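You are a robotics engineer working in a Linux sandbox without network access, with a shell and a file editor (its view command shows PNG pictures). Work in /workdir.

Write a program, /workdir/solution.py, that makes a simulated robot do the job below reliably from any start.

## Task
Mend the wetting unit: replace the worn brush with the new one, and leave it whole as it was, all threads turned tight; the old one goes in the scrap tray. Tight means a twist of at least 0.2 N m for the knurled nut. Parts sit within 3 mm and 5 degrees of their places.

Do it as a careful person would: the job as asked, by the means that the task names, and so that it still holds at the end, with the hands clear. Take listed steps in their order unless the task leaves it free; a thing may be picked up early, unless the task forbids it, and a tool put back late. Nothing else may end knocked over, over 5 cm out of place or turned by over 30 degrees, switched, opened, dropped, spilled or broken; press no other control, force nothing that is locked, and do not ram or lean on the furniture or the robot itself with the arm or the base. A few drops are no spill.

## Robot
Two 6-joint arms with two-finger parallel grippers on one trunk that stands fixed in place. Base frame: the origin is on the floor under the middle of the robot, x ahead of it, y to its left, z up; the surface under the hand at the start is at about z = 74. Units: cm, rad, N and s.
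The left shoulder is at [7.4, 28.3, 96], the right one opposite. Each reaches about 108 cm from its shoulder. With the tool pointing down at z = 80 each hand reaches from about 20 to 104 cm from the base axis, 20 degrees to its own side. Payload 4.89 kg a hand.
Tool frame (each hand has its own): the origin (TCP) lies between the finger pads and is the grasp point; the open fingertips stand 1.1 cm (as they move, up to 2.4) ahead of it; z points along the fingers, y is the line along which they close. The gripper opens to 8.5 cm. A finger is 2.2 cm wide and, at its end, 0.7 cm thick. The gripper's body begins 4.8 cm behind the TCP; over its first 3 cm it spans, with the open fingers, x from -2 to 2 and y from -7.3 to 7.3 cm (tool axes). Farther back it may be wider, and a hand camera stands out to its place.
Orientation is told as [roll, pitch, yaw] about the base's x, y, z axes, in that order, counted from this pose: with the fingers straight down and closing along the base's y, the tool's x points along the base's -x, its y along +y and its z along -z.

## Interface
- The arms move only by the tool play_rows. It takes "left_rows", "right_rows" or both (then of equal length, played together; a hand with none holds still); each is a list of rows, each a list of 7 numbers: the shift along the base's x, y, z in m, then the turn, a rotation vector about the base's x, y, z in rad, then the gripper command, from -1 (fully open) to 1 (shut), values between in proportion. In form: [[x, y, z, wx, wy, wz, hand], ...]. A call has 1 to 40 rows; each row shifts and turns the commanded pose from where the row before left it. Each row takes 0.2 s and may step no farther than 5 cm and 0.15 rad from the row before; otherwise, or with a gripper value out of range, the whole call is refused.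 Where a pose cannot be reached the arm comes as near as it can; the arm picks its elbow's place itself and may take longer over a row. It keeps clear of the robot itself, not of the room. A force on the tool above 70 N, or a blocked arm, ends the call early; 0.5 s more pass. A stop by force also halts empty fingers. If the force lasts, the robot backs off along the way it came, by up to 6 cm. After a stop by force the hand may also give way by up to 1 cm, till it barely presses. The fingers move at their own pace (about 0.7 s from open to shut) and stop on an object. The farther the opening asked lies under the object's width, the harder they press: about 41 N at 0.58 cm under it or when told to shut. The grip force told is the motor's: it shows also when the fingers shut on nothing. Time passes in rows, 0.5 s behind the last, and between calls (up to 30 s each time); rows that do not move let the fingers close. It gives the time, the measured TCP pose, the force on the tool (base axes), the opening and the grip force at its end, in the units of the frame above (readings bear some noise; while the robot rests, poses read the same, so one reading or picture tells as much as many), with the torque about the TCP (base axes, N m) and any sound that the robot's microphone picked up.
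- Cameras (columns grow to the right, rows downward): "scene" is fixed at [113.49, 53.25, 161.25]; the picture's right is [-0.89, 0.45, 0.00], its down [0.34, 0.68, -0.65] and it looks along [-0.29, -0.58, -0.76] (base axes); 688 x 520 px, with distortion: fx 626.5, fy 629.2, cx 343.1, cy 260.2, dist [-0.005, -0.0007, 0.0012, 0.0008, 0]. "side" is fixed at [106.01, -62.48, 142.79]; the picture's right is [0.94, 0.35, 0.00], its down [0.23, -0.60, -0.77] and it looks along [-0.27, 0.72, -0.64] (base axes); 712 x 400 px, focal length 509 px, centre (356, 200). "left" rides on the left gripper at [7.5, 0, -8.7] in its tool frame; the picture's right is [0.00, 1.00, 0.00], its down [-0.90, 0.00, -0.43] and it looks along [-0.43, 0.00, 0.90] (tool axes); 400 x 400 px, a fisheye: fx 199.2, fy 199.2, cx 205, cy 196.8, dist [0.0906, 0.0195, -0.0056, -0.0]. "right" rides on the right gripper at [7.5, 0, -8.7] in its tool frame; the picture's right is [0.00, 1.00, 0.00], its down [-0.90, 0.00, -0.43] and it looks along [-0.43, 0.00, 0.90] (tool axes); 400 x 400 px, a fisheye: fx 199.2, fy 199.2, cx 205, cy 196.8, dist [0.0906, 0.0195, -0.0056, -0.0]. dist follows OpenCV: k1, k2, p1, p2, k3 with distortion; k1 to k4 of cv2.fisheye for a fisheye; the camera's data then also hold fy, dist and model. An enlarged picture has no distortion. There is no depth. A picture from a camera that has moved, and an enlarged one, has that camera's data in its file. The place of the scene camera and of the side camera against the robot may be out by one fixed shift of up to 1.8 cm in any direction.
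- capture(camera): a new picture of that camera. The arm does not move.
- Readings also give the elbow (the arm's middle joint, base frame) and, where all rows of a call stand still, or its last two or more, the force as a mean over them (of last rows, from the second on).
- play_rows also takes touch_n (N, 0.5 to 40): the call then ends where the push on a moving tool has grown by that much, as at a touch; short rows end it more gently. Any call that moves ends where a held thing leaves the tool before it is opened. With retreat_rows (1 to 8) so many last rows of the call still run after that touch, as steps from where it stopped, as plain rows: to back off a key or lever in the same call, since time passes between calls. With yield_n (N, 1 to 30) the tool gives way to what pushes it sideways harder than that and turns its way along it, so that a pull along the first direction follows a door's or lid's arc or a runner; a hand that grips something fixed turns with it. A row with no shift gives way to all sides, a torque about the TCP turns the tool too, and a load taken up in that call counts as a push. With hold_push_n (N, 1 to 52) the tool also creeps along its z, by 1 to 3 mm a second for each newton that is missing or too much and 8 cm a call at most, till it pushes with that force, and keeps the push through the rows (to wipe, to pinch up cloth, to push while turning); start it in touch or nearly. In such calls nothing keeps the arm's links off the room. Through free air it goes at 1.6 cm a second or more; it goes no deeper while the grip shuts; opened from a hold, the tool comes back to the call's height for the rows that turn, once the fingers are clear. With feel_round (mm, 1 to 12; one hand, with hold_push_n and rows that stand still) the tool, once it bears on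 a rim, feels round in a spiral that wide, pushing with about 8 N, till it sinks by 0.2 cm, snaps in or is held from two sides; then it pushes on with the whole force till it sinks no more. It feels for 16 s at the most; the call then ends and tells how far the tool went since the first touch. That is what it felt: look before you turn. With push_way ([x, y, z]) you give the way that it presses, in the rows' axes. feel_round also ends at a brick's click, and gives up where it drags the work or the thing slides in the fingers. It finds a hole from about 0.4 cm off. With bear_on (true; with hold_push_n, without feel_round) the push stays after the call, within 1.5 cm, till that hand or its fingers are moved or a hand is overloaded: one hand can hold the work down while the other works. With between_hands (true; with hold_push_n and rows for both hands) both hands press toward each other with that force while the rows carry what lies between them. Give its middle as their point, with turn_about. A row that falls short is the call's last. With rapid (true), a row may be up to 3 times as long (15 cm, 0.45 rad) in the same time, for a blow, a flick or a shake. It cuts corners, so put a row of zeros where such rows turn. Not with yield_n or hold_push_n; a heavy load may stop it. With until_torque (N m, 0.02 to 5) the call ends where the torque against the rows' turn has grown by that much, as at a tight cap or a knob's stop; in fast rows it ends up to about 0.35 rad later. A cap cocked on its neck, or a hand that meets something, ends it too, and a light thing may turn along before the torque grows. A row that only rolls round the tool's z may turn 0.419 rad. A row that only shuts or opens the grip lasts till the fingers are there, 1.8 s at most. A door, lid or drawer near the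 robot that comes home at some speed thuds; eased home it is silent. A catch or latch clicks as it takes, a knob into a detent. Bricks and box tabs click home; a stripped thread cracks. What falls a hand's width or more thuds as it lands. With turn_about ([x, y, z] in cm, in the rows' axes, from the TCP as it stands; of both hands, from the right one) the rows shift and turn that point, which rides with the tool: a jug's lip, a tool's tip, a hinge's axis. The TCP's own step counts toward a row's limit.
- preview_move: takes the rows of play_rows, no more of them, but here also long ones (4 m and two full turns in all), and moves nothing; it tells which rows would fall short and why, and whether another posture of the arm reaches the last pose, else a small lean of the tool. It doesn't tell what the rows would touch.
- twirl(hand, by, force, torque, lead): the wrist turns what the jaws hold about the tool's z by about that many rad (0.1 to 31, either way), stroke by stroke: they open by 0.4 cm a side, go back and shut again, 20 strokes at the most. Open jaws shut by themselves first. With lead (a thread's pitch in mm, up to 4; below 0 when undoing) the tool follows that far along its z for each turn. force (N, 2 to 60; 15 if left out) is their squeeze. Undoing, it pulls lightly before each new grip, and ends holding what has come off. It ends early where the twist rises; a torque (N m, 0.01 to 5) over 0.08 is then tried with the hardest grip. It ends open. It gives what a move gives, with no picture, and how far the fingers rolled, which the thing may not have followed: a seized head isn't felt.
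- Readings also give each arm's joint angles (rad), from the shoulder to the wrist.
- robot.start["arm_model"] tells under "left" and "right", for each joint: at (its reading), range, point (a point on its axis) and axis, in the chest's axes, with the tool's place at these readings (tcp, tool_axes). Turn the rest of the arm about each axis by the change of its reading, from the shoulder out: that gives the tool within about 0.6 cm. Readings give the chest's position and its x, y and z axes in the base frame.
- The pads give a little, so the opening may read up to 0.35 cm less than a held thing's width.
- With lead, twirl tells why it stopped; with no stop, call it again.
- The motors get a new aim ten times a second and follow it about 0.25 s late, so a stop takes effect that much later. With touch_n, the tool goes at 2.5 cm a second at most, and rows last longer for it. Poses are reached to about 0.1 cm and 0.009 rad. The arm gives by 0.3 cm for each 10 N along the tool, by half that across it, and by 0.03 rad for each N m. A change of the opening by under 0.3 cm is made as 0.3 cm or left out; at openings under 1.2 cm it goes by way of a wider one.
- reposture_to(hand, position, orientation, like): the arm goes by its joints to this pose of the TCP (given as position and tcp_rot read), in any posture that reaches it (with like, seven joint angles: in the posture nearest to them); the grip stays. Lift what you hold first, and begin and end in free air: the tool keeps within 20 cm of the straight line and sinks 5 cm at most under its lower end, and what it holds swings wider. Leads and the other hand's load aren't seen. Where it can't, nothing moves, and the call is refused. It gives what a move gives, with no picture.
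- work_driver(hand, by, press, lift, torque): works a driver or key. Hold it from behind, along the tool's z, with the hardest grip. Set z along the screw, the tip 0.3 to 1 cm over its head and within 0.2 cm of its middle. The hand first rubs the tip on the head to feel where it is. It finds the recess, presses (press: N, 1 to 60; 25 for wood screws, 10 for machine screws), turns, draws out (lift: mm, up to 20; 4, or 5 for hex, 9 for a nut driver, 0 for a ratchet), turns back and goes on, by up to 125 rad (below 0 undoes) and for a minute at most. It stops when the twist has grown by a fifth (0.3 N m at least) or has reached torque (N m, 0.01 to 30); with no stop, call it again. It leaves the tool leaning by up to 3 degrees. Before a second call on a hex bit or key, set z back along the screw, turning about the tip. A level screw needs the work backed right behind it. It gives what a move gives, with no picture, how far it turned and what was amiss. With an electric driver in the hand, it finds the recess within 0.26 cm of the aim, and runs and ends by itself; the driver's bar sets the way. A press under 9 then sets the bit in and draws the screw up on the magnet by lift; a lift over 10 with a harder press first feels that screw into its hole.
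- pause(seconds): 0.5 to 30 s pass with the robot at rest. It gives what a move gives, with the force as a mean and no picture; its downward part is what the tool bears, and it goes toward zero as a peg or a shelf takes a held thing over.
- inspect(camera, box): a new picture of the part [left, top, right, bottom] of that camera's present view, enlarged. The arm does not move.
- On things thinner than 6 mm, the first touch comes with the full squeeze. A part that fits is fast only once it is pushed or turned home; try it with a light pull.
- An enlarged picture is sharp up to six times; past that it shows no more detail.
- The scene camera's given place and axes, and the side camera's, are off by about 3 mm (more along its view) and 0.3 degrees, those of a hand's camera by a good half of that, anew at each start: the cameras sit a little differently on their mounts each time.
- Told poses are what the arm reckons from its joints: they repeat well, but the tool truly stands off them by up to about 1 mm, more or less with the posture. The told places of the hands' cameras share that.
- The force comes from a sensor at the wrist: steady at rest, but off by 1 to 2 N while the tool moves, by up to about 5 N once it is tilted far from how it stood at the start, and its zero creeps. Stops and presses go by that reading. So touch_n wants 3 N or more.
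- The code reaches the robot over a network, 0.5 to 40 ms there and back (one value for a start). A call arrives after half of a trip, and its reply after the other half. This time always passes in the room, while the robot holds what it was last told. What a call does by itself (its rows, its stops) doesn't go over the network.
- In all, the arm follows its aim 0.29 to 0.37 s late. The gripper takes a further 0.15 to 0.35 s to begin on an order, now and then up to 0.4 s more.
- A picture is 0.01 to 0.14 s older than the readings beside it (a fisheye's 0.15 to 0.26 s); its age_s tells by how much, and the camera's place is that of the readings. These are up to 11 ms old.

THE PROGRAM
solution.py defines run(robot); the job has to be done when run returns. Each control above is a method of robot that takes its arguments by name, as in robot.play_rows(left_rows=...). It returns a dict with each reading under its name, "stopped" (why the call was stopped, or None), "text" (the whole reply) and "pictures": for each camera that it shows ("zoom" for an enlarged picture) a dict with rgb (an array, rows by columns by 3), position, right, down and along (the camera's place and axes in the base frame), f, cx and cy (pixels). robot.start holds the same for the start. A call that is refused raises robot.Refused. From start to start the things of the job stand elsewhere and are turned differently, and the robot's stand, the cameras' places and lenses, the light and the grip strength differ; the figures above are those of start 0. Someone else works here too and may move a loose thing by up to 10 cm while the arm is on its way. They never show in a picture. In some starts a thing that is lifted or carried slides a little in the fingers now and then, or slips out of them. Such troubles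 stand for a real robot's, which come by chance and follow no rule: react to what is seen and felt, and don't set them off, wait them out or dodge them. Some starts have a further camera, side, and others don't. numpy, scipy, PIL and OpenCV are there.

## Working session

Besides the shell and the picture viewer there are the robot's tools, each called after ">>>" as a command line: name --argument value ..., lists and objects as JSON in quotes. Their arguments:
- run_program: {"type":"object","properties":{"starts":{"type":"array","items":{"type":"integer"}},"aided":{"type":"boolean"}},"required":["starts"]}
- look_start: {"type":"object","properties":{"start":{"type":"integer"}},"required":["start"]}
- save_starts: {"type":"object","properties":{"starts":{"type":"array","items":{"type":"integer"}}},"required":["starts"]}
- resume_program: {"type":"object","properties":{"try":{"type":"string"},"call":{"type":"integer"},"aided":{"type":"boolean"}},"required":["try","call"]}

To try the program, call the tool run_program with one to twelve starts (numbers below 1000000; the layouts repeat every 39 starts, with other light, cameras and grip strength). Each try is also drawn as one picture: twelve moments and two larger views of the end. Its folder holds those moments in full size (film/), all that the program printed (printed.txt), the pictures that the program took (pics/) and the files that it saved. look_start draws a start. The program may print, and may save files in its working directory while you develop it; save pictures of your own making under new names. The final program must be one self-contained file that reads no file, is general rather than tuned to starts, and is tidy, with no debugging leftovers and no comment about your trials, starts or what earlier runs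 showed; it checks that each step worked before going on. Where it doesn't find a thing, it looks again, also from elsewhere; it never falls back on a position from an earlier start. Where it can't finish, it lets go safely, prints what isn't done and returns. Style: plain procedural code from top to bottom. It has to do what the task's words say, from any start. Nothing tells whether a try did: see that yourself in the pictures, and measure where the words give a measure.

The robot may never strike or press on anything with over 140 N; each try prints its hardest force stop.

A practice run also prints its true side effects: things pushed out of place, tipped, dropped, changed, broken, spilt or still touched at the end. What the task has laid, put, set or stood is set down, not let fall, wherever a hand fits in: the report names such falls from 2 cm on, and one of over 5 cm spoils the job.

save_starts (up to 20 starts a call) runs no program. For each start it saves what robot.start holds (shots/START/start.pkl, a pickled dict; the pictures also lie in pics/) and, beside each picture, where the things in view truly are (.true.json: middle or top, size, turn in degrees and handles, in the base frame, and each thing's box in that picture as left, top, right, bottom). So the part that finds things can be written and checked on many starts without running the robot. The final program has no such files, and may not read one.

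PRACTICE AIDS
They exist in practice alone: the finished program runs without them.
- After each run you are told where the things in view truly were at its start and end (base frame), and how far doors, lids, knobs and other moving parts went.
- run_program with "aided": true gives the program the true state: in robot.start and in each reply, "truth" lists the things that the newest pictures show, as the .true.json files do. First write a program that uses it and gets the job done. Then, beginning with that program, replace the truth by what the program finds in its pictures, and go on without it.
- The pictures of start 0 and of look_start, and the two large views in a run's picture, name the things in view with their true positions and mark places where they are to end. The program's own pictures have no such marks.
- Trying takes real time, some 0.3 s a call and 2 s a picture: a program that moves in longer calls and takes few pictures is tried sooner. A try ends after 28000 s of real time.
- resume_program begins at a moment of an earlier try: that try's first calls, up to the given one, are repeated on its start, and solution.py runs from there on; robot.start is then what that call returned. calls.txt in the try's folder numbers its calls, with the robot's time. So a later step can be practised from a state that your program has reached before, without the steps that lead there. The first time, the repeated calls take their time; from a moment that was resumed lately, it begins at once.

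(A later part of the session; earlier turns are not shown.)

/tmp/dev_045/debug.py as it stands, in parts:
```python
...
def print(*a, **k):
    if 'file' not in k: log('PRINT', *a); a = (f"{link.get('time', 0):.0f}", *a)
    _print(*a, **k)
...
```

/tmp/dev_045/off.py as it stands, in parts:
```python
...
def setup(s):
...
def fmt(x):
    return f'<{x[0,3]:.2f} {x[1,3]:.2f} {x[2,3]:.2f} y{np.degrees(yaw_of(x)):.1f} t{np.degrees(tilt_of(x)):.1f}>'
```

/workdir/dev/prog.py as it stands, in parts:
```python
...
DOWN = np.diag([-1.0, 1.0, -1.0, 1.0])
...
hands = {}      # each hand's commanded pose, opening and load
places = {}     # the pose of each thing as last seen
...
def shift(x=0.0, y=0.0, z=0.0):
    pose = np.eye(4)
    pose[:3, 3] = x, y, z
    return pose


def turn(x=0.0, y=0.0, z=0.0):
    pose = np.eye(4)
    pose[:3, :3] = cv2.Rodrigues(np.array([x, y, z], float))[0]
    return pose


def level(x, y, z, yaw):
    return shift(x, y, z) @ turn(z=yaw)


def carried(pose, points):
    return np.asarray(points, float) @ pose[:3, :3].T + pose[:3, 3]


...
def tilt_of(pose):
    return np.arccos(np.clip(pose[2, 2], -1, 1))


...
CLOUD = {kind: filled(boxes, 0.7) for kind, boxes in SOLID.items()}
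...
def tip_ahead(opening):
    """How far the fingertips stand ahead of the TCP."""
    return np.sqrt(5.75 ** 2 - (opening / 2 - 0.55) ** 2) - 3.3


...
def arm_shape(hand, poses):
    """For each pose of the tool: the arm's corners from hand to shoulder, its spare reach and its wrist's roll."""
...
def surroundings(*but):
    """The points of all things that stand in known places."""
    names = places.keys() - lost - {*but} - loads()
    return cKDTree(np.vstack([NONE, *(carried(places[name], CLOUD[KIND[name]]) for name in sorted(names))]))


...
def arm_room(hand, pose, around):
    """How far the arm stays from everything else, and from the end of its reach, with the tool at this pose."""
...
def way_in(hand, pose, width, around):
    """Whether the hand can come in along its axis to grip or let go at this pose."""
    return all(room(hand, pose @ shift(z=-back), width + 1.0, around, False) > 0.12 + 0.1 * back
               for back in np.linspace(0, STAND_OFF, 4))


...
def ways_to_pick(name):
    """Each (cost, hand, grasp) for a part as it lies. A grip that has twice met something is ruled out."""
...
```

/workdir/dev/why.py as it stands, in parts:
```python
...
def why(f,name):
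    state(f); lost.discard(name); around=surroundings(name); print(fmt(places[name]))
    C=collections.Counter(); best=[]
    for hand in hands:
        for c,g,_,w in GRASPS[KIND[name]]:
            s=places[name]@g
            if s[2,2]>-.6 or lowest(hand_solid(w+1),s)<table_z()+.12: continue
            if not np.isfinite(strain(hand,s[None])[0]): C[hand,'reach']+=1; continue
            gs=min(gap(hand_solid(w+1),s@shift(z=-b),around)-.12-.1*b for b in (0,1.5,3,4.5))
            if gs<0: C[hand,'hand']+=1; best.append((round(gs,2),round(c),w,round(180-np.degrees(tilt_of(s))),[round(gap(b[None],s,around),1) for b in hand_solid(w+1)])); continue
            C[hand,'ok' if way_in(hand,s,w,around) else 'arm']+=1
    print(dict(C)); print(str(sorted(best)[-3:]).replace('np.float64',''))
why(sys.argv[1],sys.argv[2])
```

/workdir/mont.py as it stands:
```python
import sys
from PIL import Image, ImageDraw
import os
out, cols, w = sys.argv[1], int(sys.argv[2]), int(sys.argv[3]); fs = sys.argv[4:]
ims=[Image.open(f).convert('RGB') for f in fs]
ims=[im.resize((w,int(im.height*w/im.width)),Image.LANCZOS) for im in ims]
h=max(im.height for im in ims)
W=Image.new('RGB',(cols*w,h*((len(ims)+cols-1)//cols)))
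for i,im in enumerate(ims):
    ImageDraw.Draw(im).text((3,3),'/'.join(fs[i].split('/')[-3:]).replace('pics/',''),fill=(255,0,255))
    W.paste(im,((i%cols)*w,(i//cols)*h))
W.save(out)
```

>>> run_program --starts '[341,311,312,314,316,320,323,325,326,328,331,336]'

```text
start 341: the program ran to its end; ended at 679 s after 293 calls; force stops 0; side effects: none; picture: runs/047_start341/film.png
truly, at the start (base frame, cm): new brush middle [94.0, -21.6, 76.3], turned -118.0 degrees; clamp plate middle [84.0, 0.0, 77.5], turned 90.0 degrees; knurled nut middle [84.0, -5.8, 78.9], turned 90.0 degrees; knurled nut middle [84.0, 5.8, 78.9], turned 90.0 degrees; worn brush middle [84.0, 0.0, 77.5], turned 90.0 degrees; scrap tray top [79.4, 18.4, 74.4], turned 89.0 degrees; leaflet middle [57.3, 8.1, 87.3], turned 106.0 degrees; scrap tray middle [79.4, 18.4, 75.5], turned 89.0 degrees
truly, at the end (base frame, cm): new brush middle [84.0, 0.0, 77.5], turned -89.0 degrees; clamp plate middle [84.0, 0.0, 77.5], turned 90.0 degrees; knurled nut middle [84.0, -5.8, 78.9], turned -117.0 degrees; knurled nut middle [84.0, 5.8, 78.9], turned -121.0 degrees; worn brush middle [79.3, 18.4, 76.7], turned 89.0 degrees; scrap tray top [79.4, 18.4, 74.4], turned 89.0 degrees
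The nut 1 is tight at 0.40 N m.
The nut 2 is tight at 0.40 N m.
The wetting unit is mended.

start 311: the program ran to its end; ended at 748 s after 310 calls; force stops 0; side effects: none; picture: runs/047_start311/film.png
truly, at the start (base frame, cm): new brush middle [86.4, -27.6, 76.3], turned 134.0 degrees; clamp plate middle [79.0, -10.0, 77.5], turned 90.0 degrees; knurled nut middle [79.0, -15.8, 78.9], turned 90.0 degrees; knurled nut middle [79.0, -4.2, 78.9], turned 90.0 degrees; worn brush middle [79.0, -10.0, 77.5], turned 90.0 degrees; scrap tray top [89.9, 3.3, 74.4], turned 105.0 degrees; leaflet middle [56.4, -23.9, 87.3], turned 80.0 degrees
truly, at the end (base frame, cm): new brush middle [79.0, -10.0, 77.5], turned 91.0 degrees; clamp plate middle [79.1, -9.9, 77.5], turned 90.0 degrees; knurled nut middle [79.0, -15.8, 78.9], turned -132.0 degrees; knurled nut middle [79.0, -4.2, 78.9], turned -135.0 degrees; worn brush middle [90.5, 3.4, 76.7], turned 106.0 degrees; scrap tray top [89.9, 3.3, 74.4], turned 105.0 degrees; leaflet middle [56.4, -23.9, 87.3], turned 80.0 degrees
Trouble: the plate slipped from the fingers
Trouble: the plate slipped from the fingers
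The nut 1 is tight at 0.37 N m.
The nut 2 is tight at 0.37 N m.
The wetting unit is mended.

start 312: the program ran to its end; ended at 700 s after 293 calls; force stops 0; side effects: none; picture: runs/047_start312/film.png
truly, at the start (base frame, cm): new brush middle [93.3, -18.3, 76.3], turned 49.0 degrees; clamp plate middle [79.0, 0.0, 77.5], turned 90.0 degrees; knurled nut middle [79.0, -5.8, 78.9], turned 90.0 degrees; knurled nut middle [79.0, 5.8, 78.9], turned 90.0 degrees; worn brush middle [79.0, 0.0, 77.5], turned 90.0 degrees; scrap tray top [93.2, 18.6, 74.4], turned 69.0 degrees; leaflet middle [49.7, -7.6, 87.3], turned 89.0 degrees; scrap tray middle [93.2, 18.6, 75.5], turned 69.0 degrees
truly, at the end (base frame, cm): new brush middle [78.9, -0.1, 77.5], turned 90.0 degrees; clamp plate middle [79.0, 0.0, 77.5], turned 90.0 degrees; knurled nut middle [79.0, -5.8, 78.9], turned -117.0 degrees; knurled nut middle [79.0, 5.8, 78.9], turned -121.0 degrees; worn brush middle [93.4, 18.7, 76.7], turned 84.0 degrees; scrap tray top [93.2, 18.6, 74.4], turned 69.0 degrees
The nut 1 is tight at 0.40 N m.
The nut 2 is tight at 0.49 N m.
The wetting unit is mended.

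start 314: the program ran to its end; ended at 675 s after 289 calls; force stops 0; side effects: none; picture: runs/047_start314/film.png
truly, at the start (base frame, cm): new brush middle [75.6, -23.0, 76.3], turned 117.0 degrees; clamp plate middle [84.0, 0.0, 77.5], turned 90.0 degrees; knurled nut middle [84.0, -5.8, 78.9], turned 90.0 degrees; knurled nut middle [84.0, 5.8, 78.9], turned 90.0 degrees; worn brush middle [84.0, 0.0, 77.5], turned 90.0 degrees; scrap tray top [76.8, 18.8, 74.4], turned 59.0 degrees; leaflet middle [50.9, -5.6, 87.3], turned 79.0 degrees; scrap tray middle [76.8, 18.8, 75.5], turned 59.0 degrees
truly, at the end (base frame, cm): new brush middle [84.0, 0.0, 77.5], turned 91.0 degrees; clamp plate middle [84.0, 0.0, 77.5], turned 90.0 degrees; knurled nut middle [84.0, -5.8, 78.9], turned -117.0 degrees; knurled nut middle [84.0, 5.8, 78.9], turned -114.0 degrees; worn brush middle [76.7, 19.0, 76.7], turned 90.0 degrees; scrap tray top [76.8, 18.8, 74.4], turned 59.0 degrees
The nut 1 is tight at 0.37 N m.
The nut 2 is tight at 0.38 N m.
The wetting unit is mended.

start 316: the program ran to its end; ended at 676 s after 288 calls; force stops 0; side effects: none; picture: runs/047_start316/film.png
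truly, at the start (base frame, cm): new brush middle [82.2, -15.3, 76.3], turned 138.0 degrees; clamp plate middle [74.0, 0.0, 77.5], turned 90.0 degrees; knurled nut middle [74.0, -5.8, 78.9], turned 90.0 degrees; knurled nut middle [74.0, 5.8, 78.9], turned 90.0 degrees; worn brush middle [74.0, 0.0, 77.5], turned 90.0 degrees; scrap tray top [89.5, 18.8, 74.4], turned 100.0 degrees; scrap tray middle [89.5, 18.8, 75.5], turned 100.0 degrees; leaflet middle [40.8, 1.7, 87.3], turned 91.0 degrees
truly, at the end (base frame, cm): new brush middle [73.9, -0.1, 77.5], turned 90.0 degrees; clamp plate middle [74.0, 0.1, 77.5], turned 90.0 degrees; knurled nut middle [74.0, -5.8, 78.9], turned -114.0 degrees; knurled nut middle [74.0, 5.8, 78.9], turned -114.0 degrees; worn brush middle [89.6, 18.7, 76.7], turned 84.0 degrees; scrap tray top [89.5, 18.8, 74.4], turned 100.0 degrees
Trouble: the tray is not where it seemed to be
The nut 1 is tight at 0.37 N m.
The nut 2 is tight at 0.36 N m.
The wetting unit is mended.

start 320: the program ran to its end; ended at 685 s after 288 calls; force stops 0; side effects: none; picture: runs/047_start320/film.png
truly, at the start (base frame, cm): new brush middle [64.6, -9.6, 76.3], turned 102.0 degrees; clamp plate middle [74.0, 0.0, 77.5], turned 90.0 degrees; knurled nut middle [74.0, -5.8, 78.9], turned 90.0 degrees; knurled nut middle [74.0, 5.8, 78.9], turned 90.0 degrees; worn brush middle [74.0, 0.0, 77.5], turned 90.0 degrees; scrap tray top [80.9, 29.1, 74.4], turned 117.0 degrees; leaflet middle [43.8, 3.1, 87.3], turned 106.0 degrees; scrap tray middle [80.9, 29.1, 75.5], turned 117.0 degrees
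truly, at the end (base frame, cm): new brush middle [74.0, -0.1, 77.5], turned 91.0 degrees; clamp plate middle [74.0, -0.1, 77.5], turned 90.0 degrees; knurled nut middle [74.0, -5.8, 78.9], turned -114.0 degrees; knurled nut middle [74.0, 5.8, 78.9], turned -120.0 degrees; worn brush middle [80.9, 29.2, 76.7], turned 87.0 degrees; scrap tray top [80.9, 29.1, 74.4], turned 117.0 degrees
Trouble: the tray is not where it seemed to be
The nut 1 is tight at 0.42 N m.
The nut 2 is tight at 0.42 N m.
The wetting unit is mended.

start 323: the program ran to its end; ended at 666 s after 287 calls; force stops 0; side effects: none; picture: runs/047_start323/film.png
truly, at the start (base frame, cm): new brush middle [82.5, -24.7, 76.3], turned 174.0 degrees; clamp plate middle [74.0, 0.0, 77.5], turned 90.0 degrees; knurled nut middle [74.0, -5.8, 78.9], turned 90.0 degrees; knurled nut middle [74.0, 5.8, 78.9], turned 90.0 degrees; worn brush middle [74.0, 0.0, 77.5], turned 90.0 degrees; scrap tray top [87.0, 20.3, 74.4], turned 64.0 degrees; scrap tray middle [87.0, 20.3, 75.5], turned 64.0 degrees; leaflet middle [46.1, -54.9, 81.6], turned -80.0 degrees
truly, at the end (base frame, cm): new brush middle [74.0, 0.0, 77.5], turned 91.0 degrees; clamp plate middle [74.0, 0.1, 77.5], turned 90.0 degrees; knurled nut middle [74.0, -5.8, 78.9], turned -113.0 degrees; knurled nut middle [74.0, 5.8, 78.9], turned -117.0 degrees; worn brush middle [87.1, 20.3, 76.7], turned 94.0 degrees; scrap tray top [87.0, 20.3, 74.4], turned 64.0 degrees; leaflet middle [46.1, -54.9, 81.6], turned -80.0 degrees
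The nut 1 is tight at 0.36 N m.
The nut 2 is tight at 0.37 N m.
The wetting unit is mended.

start 325: the program ran to its end; ended at 849 s after 343 calls; force stops 0; side effects: none; picture: runs/047_start325/film.png
truly, at the start (base frame, cm): new brush middle [92.5, -26.8, 76.3], turned 92.0 degrees; clamp plate middle [79.0, -10.0, 77.5], turned 90.0 degrees; knurled nut middle [79.0, -15.8, 78.9], turned 90.0 degrees; knurled nut middle [79.0, -4.2, 78.9], turned 90.0 degrees; worn brush middle [79.0, -10.0, 77.5], turned 90.0 degrees; scrap tray top [85.7, 7.5, 74.4], turned 54.0 degrees; leaflet middle [49.8, -19.1, 87.3], turned 69.0 degrees; scrap tray middle [85.7, 7.5, 75.5], turned 54.0 degrees
truly, at the end (base frame, cm): new brush middle [79.0, -10.0, 77.5], turned 90.0 degrees; clamp plate middle [79.0, -9.9, 77.5], turned 90.0 degrees; knurled nut middle [79.0, -15.8, 78.9], turned -114.0 degrees; knurled nut middle [79.0, -4.2, 78.9], turned 167.0 degrees; worn brush middle [85.9, 7.6, 76.7], turned 99.0 degrees; scrap tray top [85.7, 7.5, 74.4], turned 54.0 degrees; leaflet middle [49.8, -19.1, 87.3], turned 69.0 degrees
Trouble: the plate slipped from the fingers
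The nut 1 is tight at 0.36 N m.
Trouble: the nut 2 slipped from the fingers
The nut 2 is tight at 0.40 N m.
The wetting unit is mended.

start 326: the program ran to its end; ended at 602 s after 209 calls; force stops 0; side effects: none; picture: runs/047_start326/film.png
truly, at the start (base frame, cm): new brush middle [96.0, 1.9, 76.3], turned -111.0 degrees; clamp plate middle [79.0, 0.0, 77.5], turned 90.0 degrees; knurled nut middle [79.0, -5.8, 78.9], turned 90.0 degrees; knurled nut middle [79.0, 5.8, 78.9], turned 90.0 degrees; worn brush middle [79.0, 0.0, 77.5], turned 90.0 degrees; scrap tray top [93.4, 16.8, 74.4], turned 107.0 degrees; leaflet middle [48.7, -5.3, 87.3], turned 73.0 degrees; scrap tray middle [93.4, 16.8, 75.5], turned 107.0 degrees
truly, at the end (base frame, cm): new brush middle [101.0, -5.4, 76.3], turned -109.0 degrees; clamp plate middle [69.1, -12.5, 74.5], turned 120.0 degrees; knurled nut middle [79.1, -15.1, 74.8], turned -87.0 degrees; knurled nut middle [79.0, 15.0, 74.8], turned -88.0 degrees; worn brush middle [93.4, 17.7, 76.7], turned 92.0 degrees; scrap tray top [93.4, 16.8, 74.4], turned 107.0 degrees
Trouble: the new brush is not where it should be
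Trouble: no hand can carry the new brush from where it lies
Trouble: no hand can carry the new brush from where it lies
Trouble: no hand can carry the new brush from where it lies
Trouble: no hand can carry the new brush from where it lies
Trouble: no hand can carry the new brush from where it lies
Trouble: no hand can carry the new brush from where it lies
Trouble: no hand can carry the new brush from where it lies
Not done: the new brush in its seat, the plate in its place, nut 1 tight, nut 2 tight

start 328: the program ran to its end; ended at 710 s after 291 calls; force stops 0; side effects: none; picture: runs/047_start328/film.png
truly, at the start (base frame, cm): new brush middle [73.5, -14.5, 76.3], turned -180.0 degrees; clamp plate middle [84.0, 0.0, 77.5], turned 90.0 degrees; knurled nut middle [84.0, -5.8, 78.9], turned 90.0 degrees; knurled nut middle [84.0, 5.8, 78.9], turned 90.0 degrees; worn brush middle [84.0, 0.0, 77.5], turned 90.0 degrees; scrap tray top [85.7, 19.6, 74.4], turned 93.0 degrees; leaflet middle [50.6, -9.0, 87.3], turned 95.0 degrees; scrap tray middle [85.7, 19.6, 75.5], turned 93.0 degrees
truly, at the end (base frame, cm): new brush middle [84.0, 0.0, 77.5], turned 91.0 degrees; clamp plate middle [84.0, 0.0, 77.5], turned 90.0 degrees; knurled nut middle [84.0, -5.8, 78.9], turned -114.0 degrees; knurled nut middle [84.0, 5.8, 78.9], turned -117.0 degrees; worn brush middle [85.7, 19.9, 76.7], turned 93.0 degrees; scrap tray top [85.7, 19.6, 74.4], turned 93.0 degrees; leaflet middle [50.6, -9.0, 87.3], turned 95.0 degrees
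The nut 1 is tight at 0.40 N m.
The nut 2 is tight at 0.37 N m.
The wetting unit is mended.

start 331: the program ran to its end; ended at 775 s after 310 calls; force stops 0; side effects: none; picture: runs/047_start331/film.png
truly, at the start (base frame, cm): new brush middle [95.0, -7.5, 76.3], turned -169.0 degrees; clamp plate middle [84.0, -5.0, 77.5], turned 90.0 degrees; knurled nut middle [84.0, -10.8, 78.9], turned 90.0 degrees; knurled nut middle [84.0, 0.8, 78.9], turned 90.0 degrees; worn brush middle [84.0, -5.0, 77.5], turned 90.0 degrees; scrap tray top [86.7, 19.8, 74.4], turned 84.0 degrees; leaflet middle [62.6, -17.7, 87.3], turned 81.0 degrees
truly, at the end (base frame, cm): new brush middle [83.9, -5.0, 77.5], turned -90.0 degrees; clamp plate middle [84.0, -4.9, 77.5], turned 90.0 degrees; knurled nut middle [84.0, -10.8, 78.9], turned -122.0 degrees; knurled nut middle [84.0, 0.8, 78.9], turned -117.0 degrees; worn brush middle [86.7, 20.2, 76.7], turned 84.0 degrees; scrap tray top [86.7, 19.8, 74.4], turned 84.0 degrees; leaflet middle [62.6, -17.7, 87.3], turned 81.0 degrees
The nut 1 is tight at 0.38 N m.
Trouble: the fingers did not get the nut 2
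The nut 2 is tight at 0.37 N m.
The wetting unit is mended.

start 336: the program ran to its end; ended at 692 s after 292 calls; force stops 0; side effects: none; picture: runs/047_start336/film.png
truly, at the start (base frame, cm): new brush middle [74.9, -14.2, 76.3], turned 17.0 degrees; clamp plate middle [74.0, 0.0, 77.5], turned 90.0 degrees; knurled nut middle [74.0, -5.8, 78.9], turned 90.0 degrees; knurled nut middle [74.0, 5.8, 78.9], turned 90.0 degrees; worn brush middle [74.0, 0.0, 77.5], turned 90.0 degrees; scrap tray top [64.7, 26.7, 74.4], turned 127.0 degrees; leaflet middle [50.6, -6.8, 87.3], turned 95.0 degrees; scrap tray middle [64.7, 26.7, 75.5], turned 127.0 degrees
truly, at the end (base frame, cm): new brush middle [74.0, 0.0, 77.5], turned 91.0 degrees; clamp plate middle [74.0, 0.1, 77.5], turned 90.0 degrees; knurled nut middle [74.0, -5.8, 78.9], turned -113.0 degrees; knurled nut middle [74.0, 5.8, 78.9], turned -113.0 degrees; worn brush middle [64.7, 26.6, 76.7], turned 97.0 degrees; scrap tray top [64.7, 26.7, 74.4], turned 127.0 degrees; scrap tray middle [64.7, 26.7, 75.5], turned 127.0 degrees
Trouble: the tray is not where it seemed to be
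The nut 1 is tight at 0.38 N m.
The nut 2 is tight at 0.37 N m.
The wetting unit is mended.
```

```bash
cd /workdir && cp solution.py /tmp/final_047.py && cp -r dev /tmp/dev_047 && python mont.py /tmp/m.png 3 520 $(ls runs/047_start326/pics/*scene.png | tail -1) $(ls runs/047_start325/pics/*zoom.png | tail -8 | sed -n '4,6p') $(ls runs/047_start314/pics/*zoom.png | tail -4 | head -2); ls runs/047_start325/pics/*.png | tail -22 | xargs -n1 basename | tr '\n' ' '; tail -22 runs/047_start325/calls.txt | tr '\n' ';'
```

```text
266_zoom.png 269_zoom.png 278_right.png 281_zoom.png 284_zoom.png 286_zoom.png 289_zoom.png 302_right.png 304_zoom.png 306_zoom.png 308_zoom.png 310_zoom.png 322_right.png 324_zoom.png 326_zoom.png 328_zoom.png 331_zoom.png 337_zoom.png 342_zoom.png 384_zoom.png 387_zoom.png 388_zoom.png 322 806.1 s play_rows;323 809.7 s play_rows;324 818.7 s play_rows;325 822.4 s play_rows;326 824.6 s play_rows;327 825.6 s play_rows;328 826.6 s play_rows;329 827.6 s play_rows;330 828.7 s play_rows;331 829.7 s play_rows;332 830.7 s play_rows;333 831.7 s play_rows;334 832.7 s play_rows;335 833.9 s play_rows;336 835.6 s play_rows;337 835.6 s inspect;338 839.7 s play_rows;339 843.5 s play_rows;340 843.5 s inspect;341 843.6 s inspect;342 847.7 s play_rows;343 848.9 s play_rows;
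```

View /tmp/m.png

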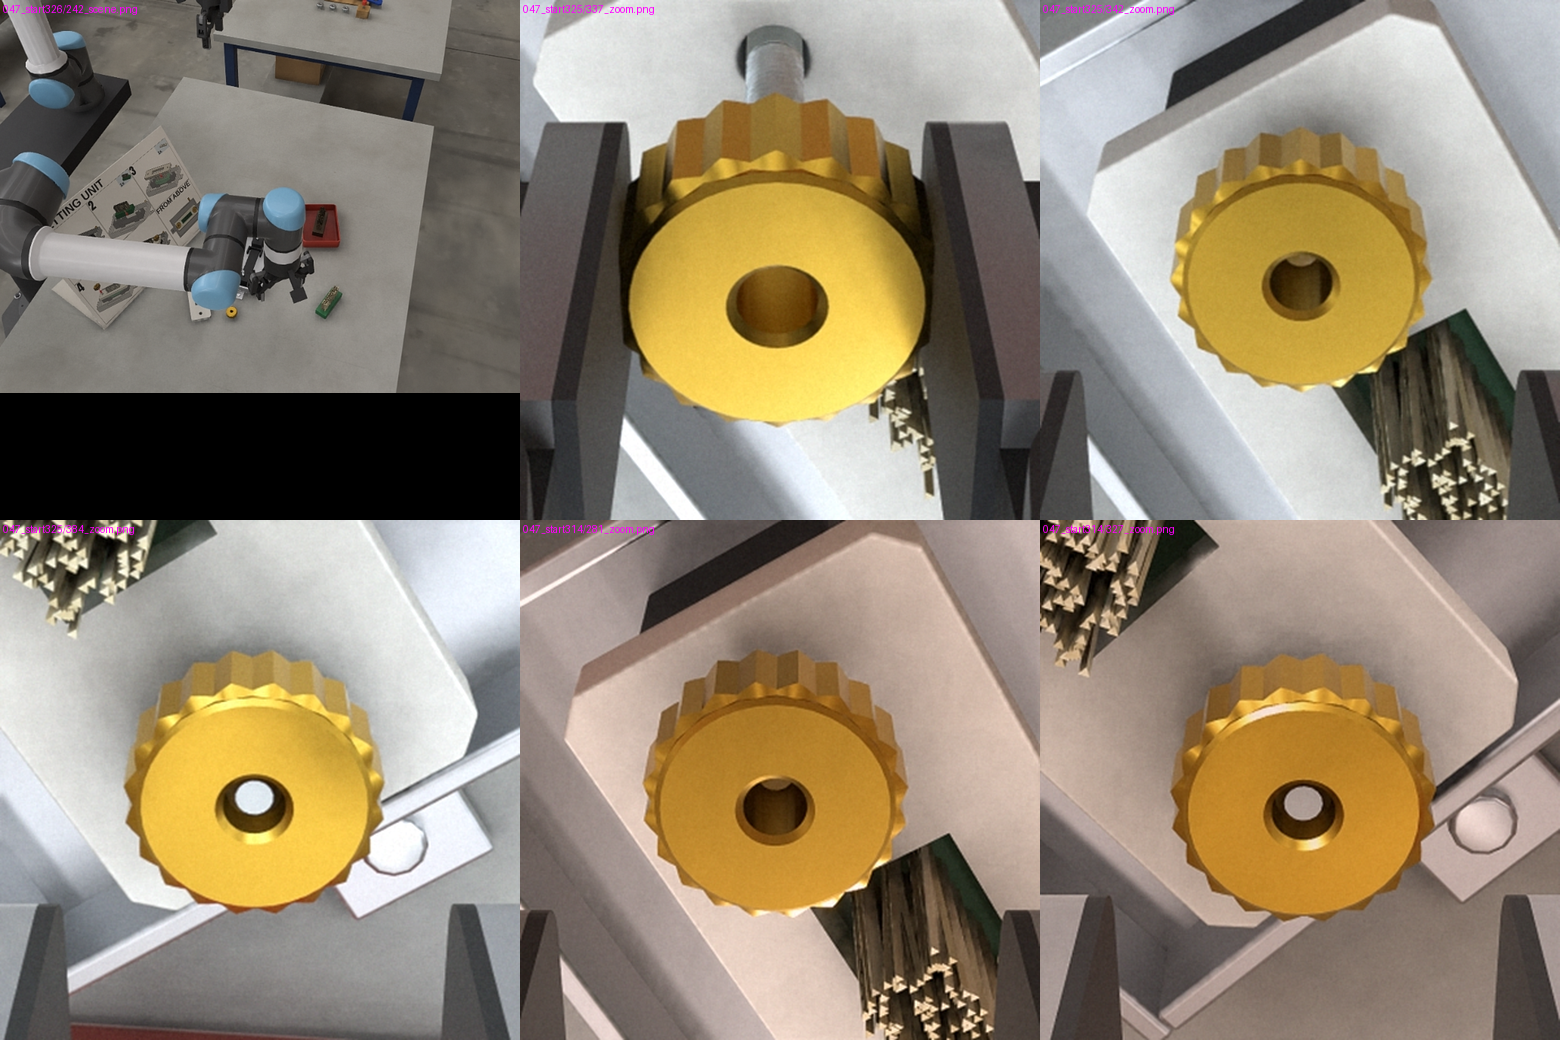

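>>> save_starts --starts '[326]'

```text
shots/326: start.pkl, pics/000_scene.true.json, pics/000_right.true.json, pics/000_left.true.json, pics/000_side.true.json
```

```bash
cd /workdir && cat res.sh build.sh && cat > dev/t_326.py <<'EOF'
import os; os.environ['OMP_NUM_THREADS']=os.environ['OPENBLAS_NUM_THREADS']='1'
import sys; sys.path.insert(0,'/workdir/dev')
from t_plan import *
setup(326)
places['new brush']=level(101,-5.4,74.9,np.radians(-109)); places['plate']=level(69.1,-12.5,74.5,np.radians(120))
places['nut 1']=level(79.1,-15.1,75.15,0); places['nut 2']=level(79,15,75.15,0); places['worn brush']=level(93.4,17.7,75.3,1.6)
n='new brush'; around=surroundings(n)
if __name__=='__main__':
    opts=sorted([o for o in ways_to_pick(n) if np.isfinite(o[0])],key=lambda o:o[0]); print(len(opts))
    rows=[]
    for c,h,g in opts:
        p=places[n]@g[1]
        rows.append((min(arm_room(h,p@shift(z=-b),around)-0.12-.1*b for b in (0,1.5,3,4.5)),h,round(c,1),g[3],round(180-np.degrees(tilt_of(p))),way_in(h,p,g[3],around),round(arm_shape(h,p[None])[1][0],1)))
    for r in sorted(rows,reverse=True)[:12]: print(r)
    for h in hands:
        d=(places[n][:2,3]-hands[h]['base'][:2]); az=np.arctan2(d[1],d[0])
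        print(h)
        for lean in (.3,.5,.7,.9):
            print(lean,[ (round(arm_room(h,p,around),1),round(arm_shape(h,p[None])[1][0])) for p in [level(101,-5.4,77,az+a)@turn(y=-lean)@DOWN for a in (-1,-.66,-.33,0,.33,.66,1)]])
EOF
python dev/t_326.py | sed 's/np.float64//g'
cat > solution.py <<'EOF'
def run(robot):
    r = robot.capture(camera='right')
    for t in r['truth'] if isinstance(r['truth'], list) else [r['truth']]:
        if 'nut' in str(t) or 'plate' in str(t): print(str(t)[:900])
EOF
```

```text
#!/bin/bash
# res.sh run call : build a program that goes on with the job from a saved state (screwing skipped)
cd /workdir
f=runs/$1/state$(printf %04d $2).pkl
cat > dev/x4.py <<EOT

BLOB = '$(base64 -w0 $f)'
def screw_on(name):
    threads[name] = True; places[name] = seats[name]
def run(robot):
    load_state(robot, BLOB, $2)
    $3
    troubles = []
    while len(troubles) < 10:
        trouble = attempt(mend)
        if trouble is None: break
        link['doubt'] = 4.0 * troubles.count(trouble); troubles.append(trouble)
    print(undone())
EOT
./build.sh dev/x4.py
#!/bin/bash
cd /workdir
cat dev/p1_shapes.py dev/p2_vision.py dev/p3_room.py dev/p4_find.py dev/p5_job.py > dev/prog.py
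if [ "$1" == final ]; then cp dev/prog.py solution.py; else cat dev/prog.py dev/overlay.py dev/debug.py "$@" > solution.py; fi
python3 -c "import sys; sys.path.insert(0,'dev'); import prog" && wc -l dev/prog.py
56
((-2.050274131109734), 'right', (37.4), 3.0, 50, False, (1.5))
((-2.119681893208296), 'right', (36.2), 3.0, 50, False, (1.5))
((-2.1835519575924316), 'right', (35.3), 3.0, 50, False, (1.5))
((-3.0336612467330353), 'right', (60.7), 1.4, 50, False, (0.9))
((-3.0336612467330353), 'right', (60.7), 1.4, 50, False, (0.9))
((-3.12723006256953), 'right', (59.9), 1.4, 50, False, (0.9))
((-3.12723006256953), 'right', (59.9), 1.4, 50, False, (0.9))
((-3.1566825592749304), 'right', (34.1), 3.0, 40, False, (1.1))
((-3.1566825592749304), 'right', (34.1), 3.0, 40, False, (1.1))
((-3.157443656556425), 'right', (36.0), 3.0, 50, False, (0.9))
((-3.1620234292407234), 'right', (34.2), 3.0, 50, False, (0.8))
((-3.1693368637002752), 'right', (35.0), 3.0, 50, False, (0.8))
right
0.3 [((-10.8), -6), ((-7.3), -5), ((-5.1), -4), ((-4.4), -3), ((-5.0), -3), ((-7.1), -5), ((-10.7), -6)]
0.5 [((-7.1), -5), ((-4.9), -2), ((-4.4), 0), ((-4.0), 1), ((-4.4), 0), ((-4.0), -2), ((-6.5), -4)]
0.7 [((-5.0), -3), ((-5.3), 0), ((-3.6), 2), ((-3.2), 3), ((-3.5), 3), ((-4.8), 1), ((-4.2), -3)]
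0.9 [((-5.2), -3), ((-4.9), 1), ((-4.3), 1), ((-3.8), 1), ((-4.2), 1), ((-3.8), 1), ((-4.5), -2)]
left
0.3 [((-19.5), -11), ((-15.9), -9), ((-13.8), -8), ((-13.1), -8), ((-13.9), -8), ((-16.1), -9), ((-19.6), -11)]
0.5 [((-15.3), -9), ((-9.8), -6), ((-6.7), -4), ((-5.7), -4), ((-7.1), -5), ((-10.5), -6), ((-15.9), -9)]
0.7 [((-12.1), -7), ((-5.4), -4), ((-1.5), -2), ((-0.4), -1), ((-2.3), -2), ((-6.7), -4), ((-13.5), -8)]
0.9 [((-10.3), -6), ((-3.1), -3), ((1.2), 0), ((-0.6), 0), ((-0.6), -1), ((-5.3), -4), ((-12.9), -7)]
```

>>> resume_program --try "047_start325" --call 339 --aided true

```text
start 325: the program ran to its end; ended at 844 s after 1 calls; force stops 0; side effects: none; picture: runs/049_start325/film.png
truly, at the start (base frame, cm): new brush middle [92.5, -26.8, 76.3], turned 92.0 degrees; clamp plate middle [79.0, -10.0, 77.5], turned 90.0 degrees; knurled nut middle [79.0, -15.8, 78.9], turned 90.0 degrees; knurled nut middle [79.0, -4.2, 78.9], turned 90.0 degrees; worn brush middle [79.0, -10.0, 77.5], turned 90.0 degrees; scrap tray top [85.7, 7.5, 74.4], turned 54.0 degrees; leaflet middle [49.8, -19.1, 87.3], turned 69.0 degrees; scrap tray middle [85.7, 7.5, 75.5], turned 54.0 degrees
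truly, at the end (base frame, cm): new brush middle [79.0, -10.0, 77.5], turned 90.0 degrees; clamp plate middle [79.0, -9.9, 77.5], turned 90.0 degrees; knurled nut middle [79.0, -15.8, 78.9], turned -114.0 degrees; knurled nut middle [79.0, -4.2, 78.9], turned 167.0 degrees; worn brush middle [85.9, 7.6, 76.7], turned 99.0 degrees; scrap tray top [85.7, 7.5, 74.4], turned 54.0 degrees; scrap tray middle [85.7, 7.5, 75.5], turned 54.0 degrees; leaflet middle [49.8, -19.1, 87.3], turned 69.0 degrees
{'name': 'clamp plate', 'centre': [79.0, -9.9, 77.5], 'size': [14.4, 4.8, 1.0], 'yaw': 90.0, 'tilt': 180, 'foot_top_z': [77.0, 78.0]}
{'name': 'knurled nut', 'centre': [79.0, -15.8, 78.9], 'size': [2.7, 2.7, 1.7], 'yaw': -114.0, 'tilt': 0, 'foot_top_z': [78.0, 79.7]}
{'name': 'knurled nut', 'centre': [79.0, -4.2, 78.9], 'size': [2.7, 2.7, 1.7], 'yaw': 167.0, 'tilt': 0, 'foot_top_z': [78.0, 79.7]}
```

```bash
cd /workdir && cp /tmp/final_047.py solution.py
```

```text
(no output)
```

```bash
cd /workdir && cat > dev/t_far.py <<'EOF'
import os; os.environ['OMP_NUM_THREADS']=os.environ['OPENBLAS_NUM_THREADS']='1'
import sys,pickle; sys.path.insert(0,'/workdir/dev')
from t_plan import *
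n='new brush'
def grippable():
    around=surroundings(n)
    opts=sorted([o for o in ways_to_pick(n) if np.isfinite(o[0])],key=lambda o:o[0])
    return any(way_in(h,places[n]@g[1],g[3],around) for c,h,g in opts)
def rake_room():
    around=surroundings(n); best=(-99,)
    for h in hands:
        for x in (-2.5,0,2.5):
            top=carried(places[n],[x,0,3.8]); az=np.arctan2(*(top-hands[h]['base'])[1::-1])
            for lean in (.45,.6,.75,.9):
                for a in np.arange(-1,1.01,.2):
                    p=level(*top,az+a)@turn(y=-lean)@shift(z=tip_ahead(0))@DOWN
                    if arm_shape(h,p[None])[1][0]>0: best=max(best,(round(float(arm_room(h,p,around)),1),h,x,lean,round(float(a),1)))
    return best
def one(s):
    setup(s); r=np.random.default_rng(s); p0=places[n]; bad=[]; tot=0
    for k in range(40):
        a=k*2*np.pi/20; d=(9.5,6.5)[k//20]; p=shift(d*np.cos(a),d*np.sin(a))@p0
        if surroundings(n).query(carried(p,CLOUD['brush']))[0].min()<1.2 or np.hypot(*p[:2,3])>106: continue
        places[n]=p; tot+=1
        if not grippable(): bad.append((s,p,rake_room()))
    return tot,bad
if __name__=='__main__':
    setup(0); print(hands['left']['base'])
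    with Pool(2) as p: out=p.map(one,[*range(25),*range(26,39),64])
    bad=[b for _,bs in out for b in bs]; pickle.dump(bad,open('/tmp/bad.pkl','wb'))
    print(sum(t for t,_ in out),len(bad))
    for s,p,r in bad: print(s,fmt(p),round(np.hypot(*p[:2,3])),r)
EOF
timeout 570 python dev/t_far.py
```

```text
[ 5.98 42.   96.01]
1110 28
14 <105.50 1.90 74.90 y-111.0 t0.0> 106 (0.8, 'left', -2.5, 0.9, -0.4)
14 <105.04 4.84 74.90 y-111.0 t0.0> 105 (2.2, 'left', -2.5, 0.9, -0.6)
14 <103.69 7.48 74.90 y-111.0 t0.0> 104 (3.5, 'left', -2.5, 0.75, -0.4)
14 <98.94 -7.14 74.90 y-111.0 t0.0> 99 (13.5, 'right', 2.5, 0.6, -0.2)
14 <101.58 -5.79 74.90 y-111.0 t0.0> 102 (1.6, 'right', 2.5, 0.75, -0.0)
14 <103.69 -3.68 74.90 y-111.0 t0.0> 104 (0.6, 'left', 2.5, 0.9, 0.2)
14 <105.04 -1.04 74.90 y-111.0 t0.0> 105 (0.6, 'left', 2.5, 0.9, 0.2)
14 <102.50 1.90 74.90 y-111.0 t0.0> 103 (1.7, 'left', 2.5, 0.75, -0.0)
14 <102.18 3.91 74.90 y-111.0 t0.0> 102 (3.1, 'left', 2.5, 0.75, -0.0)
14 <101.26 5.72 74.90 y-111.0 t0.0> 101 (10.7, 'left', 2.5, 0.75, -0.4)
14 <98.01 -4.28 74.90 y-111.0 t0.0> 98 (13.6, 'right', 2.5, 0.6, -0.0)
14 <99.82 -3.36 74.90 y-111.0 t0.0> 100 (2.7, 'right', 2.5, 0.75, -0.0)
14 <101.26 -1.92 74.90 y-111.0 t0.0> 101 (1.4, 'left', 2.5, 0.75, -0.0)
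14 <102.18 -0.11 74.90 y-111.0 t0.0> 102 (1.1, 'left', 2.5, 0.9, -0.0)
19 <104.50 -7.50 74.90 y-169.0 t0.0> 105 (2.3, 'left', 2.5, 0.9, -0.2)
19 <104.04 -4.56 74.90 y-169.0 t0.0> 104 (3.7, 'left', 2.5, 0.75, -0.0)
19 <102.69 -1.92 74.90 y-169.0 t0.0> 103 (8.5, 'left', 2.5, 0.75, -0.0)
19 <102.69 -13.08 74.90 y-169.0 t0.0> 104 (1.9, 'right', 2.5, 0.45, 0.2)
19 <104.04 -10.44 74.90 y-169.0 t0.0> 105 (0.5, 'right', 2.5, 0.6, 0.2)
19 <101.50 -7.50 74.90 y-169.0 t0.0> 102 (5.1, 'left', 2.5, 0.75, -0.2)
19 <101.18 -5.49 74.90 y-169.0 t0.0> 101 (7.6, 'left', 2.5, 0.75, -0.2)
19 <100.26 -3.68 74.90 y-169.0 t0.0> 100 (10.2, 'left', 2.5, 0.75, -0.2)
19 <101.18 -9.51 74.90 y-169.0 t0.0> 102 (3.7, 'left', 2.5, 0.75, -0.2)
34 <105.74 -1.36 74.90 y-9.0 t0.0> 106 (1.1, 'left', -2.5, 0.9, -0.2)
34 <104.39 -9.88 74.90 y-9.0 t0.0> 105 (10.7, 'right', -2.5, 0.75, 0.4)
34 <105.74 -7.24 74.90 y-9.0 t0.0> 106 (2.5, 'right', -2.5, 0.9, 0.8)
34 <103.20 -4.30 74.90 y-9.0 t0.0> 103 (2.0, 'right', -2.5, 0.9, 0.8)
34 <102.88 -6.31 74.90 y-9.0 t0.0> 103 (3.5, 'right', -2.5, 0.75, 0.2)
```

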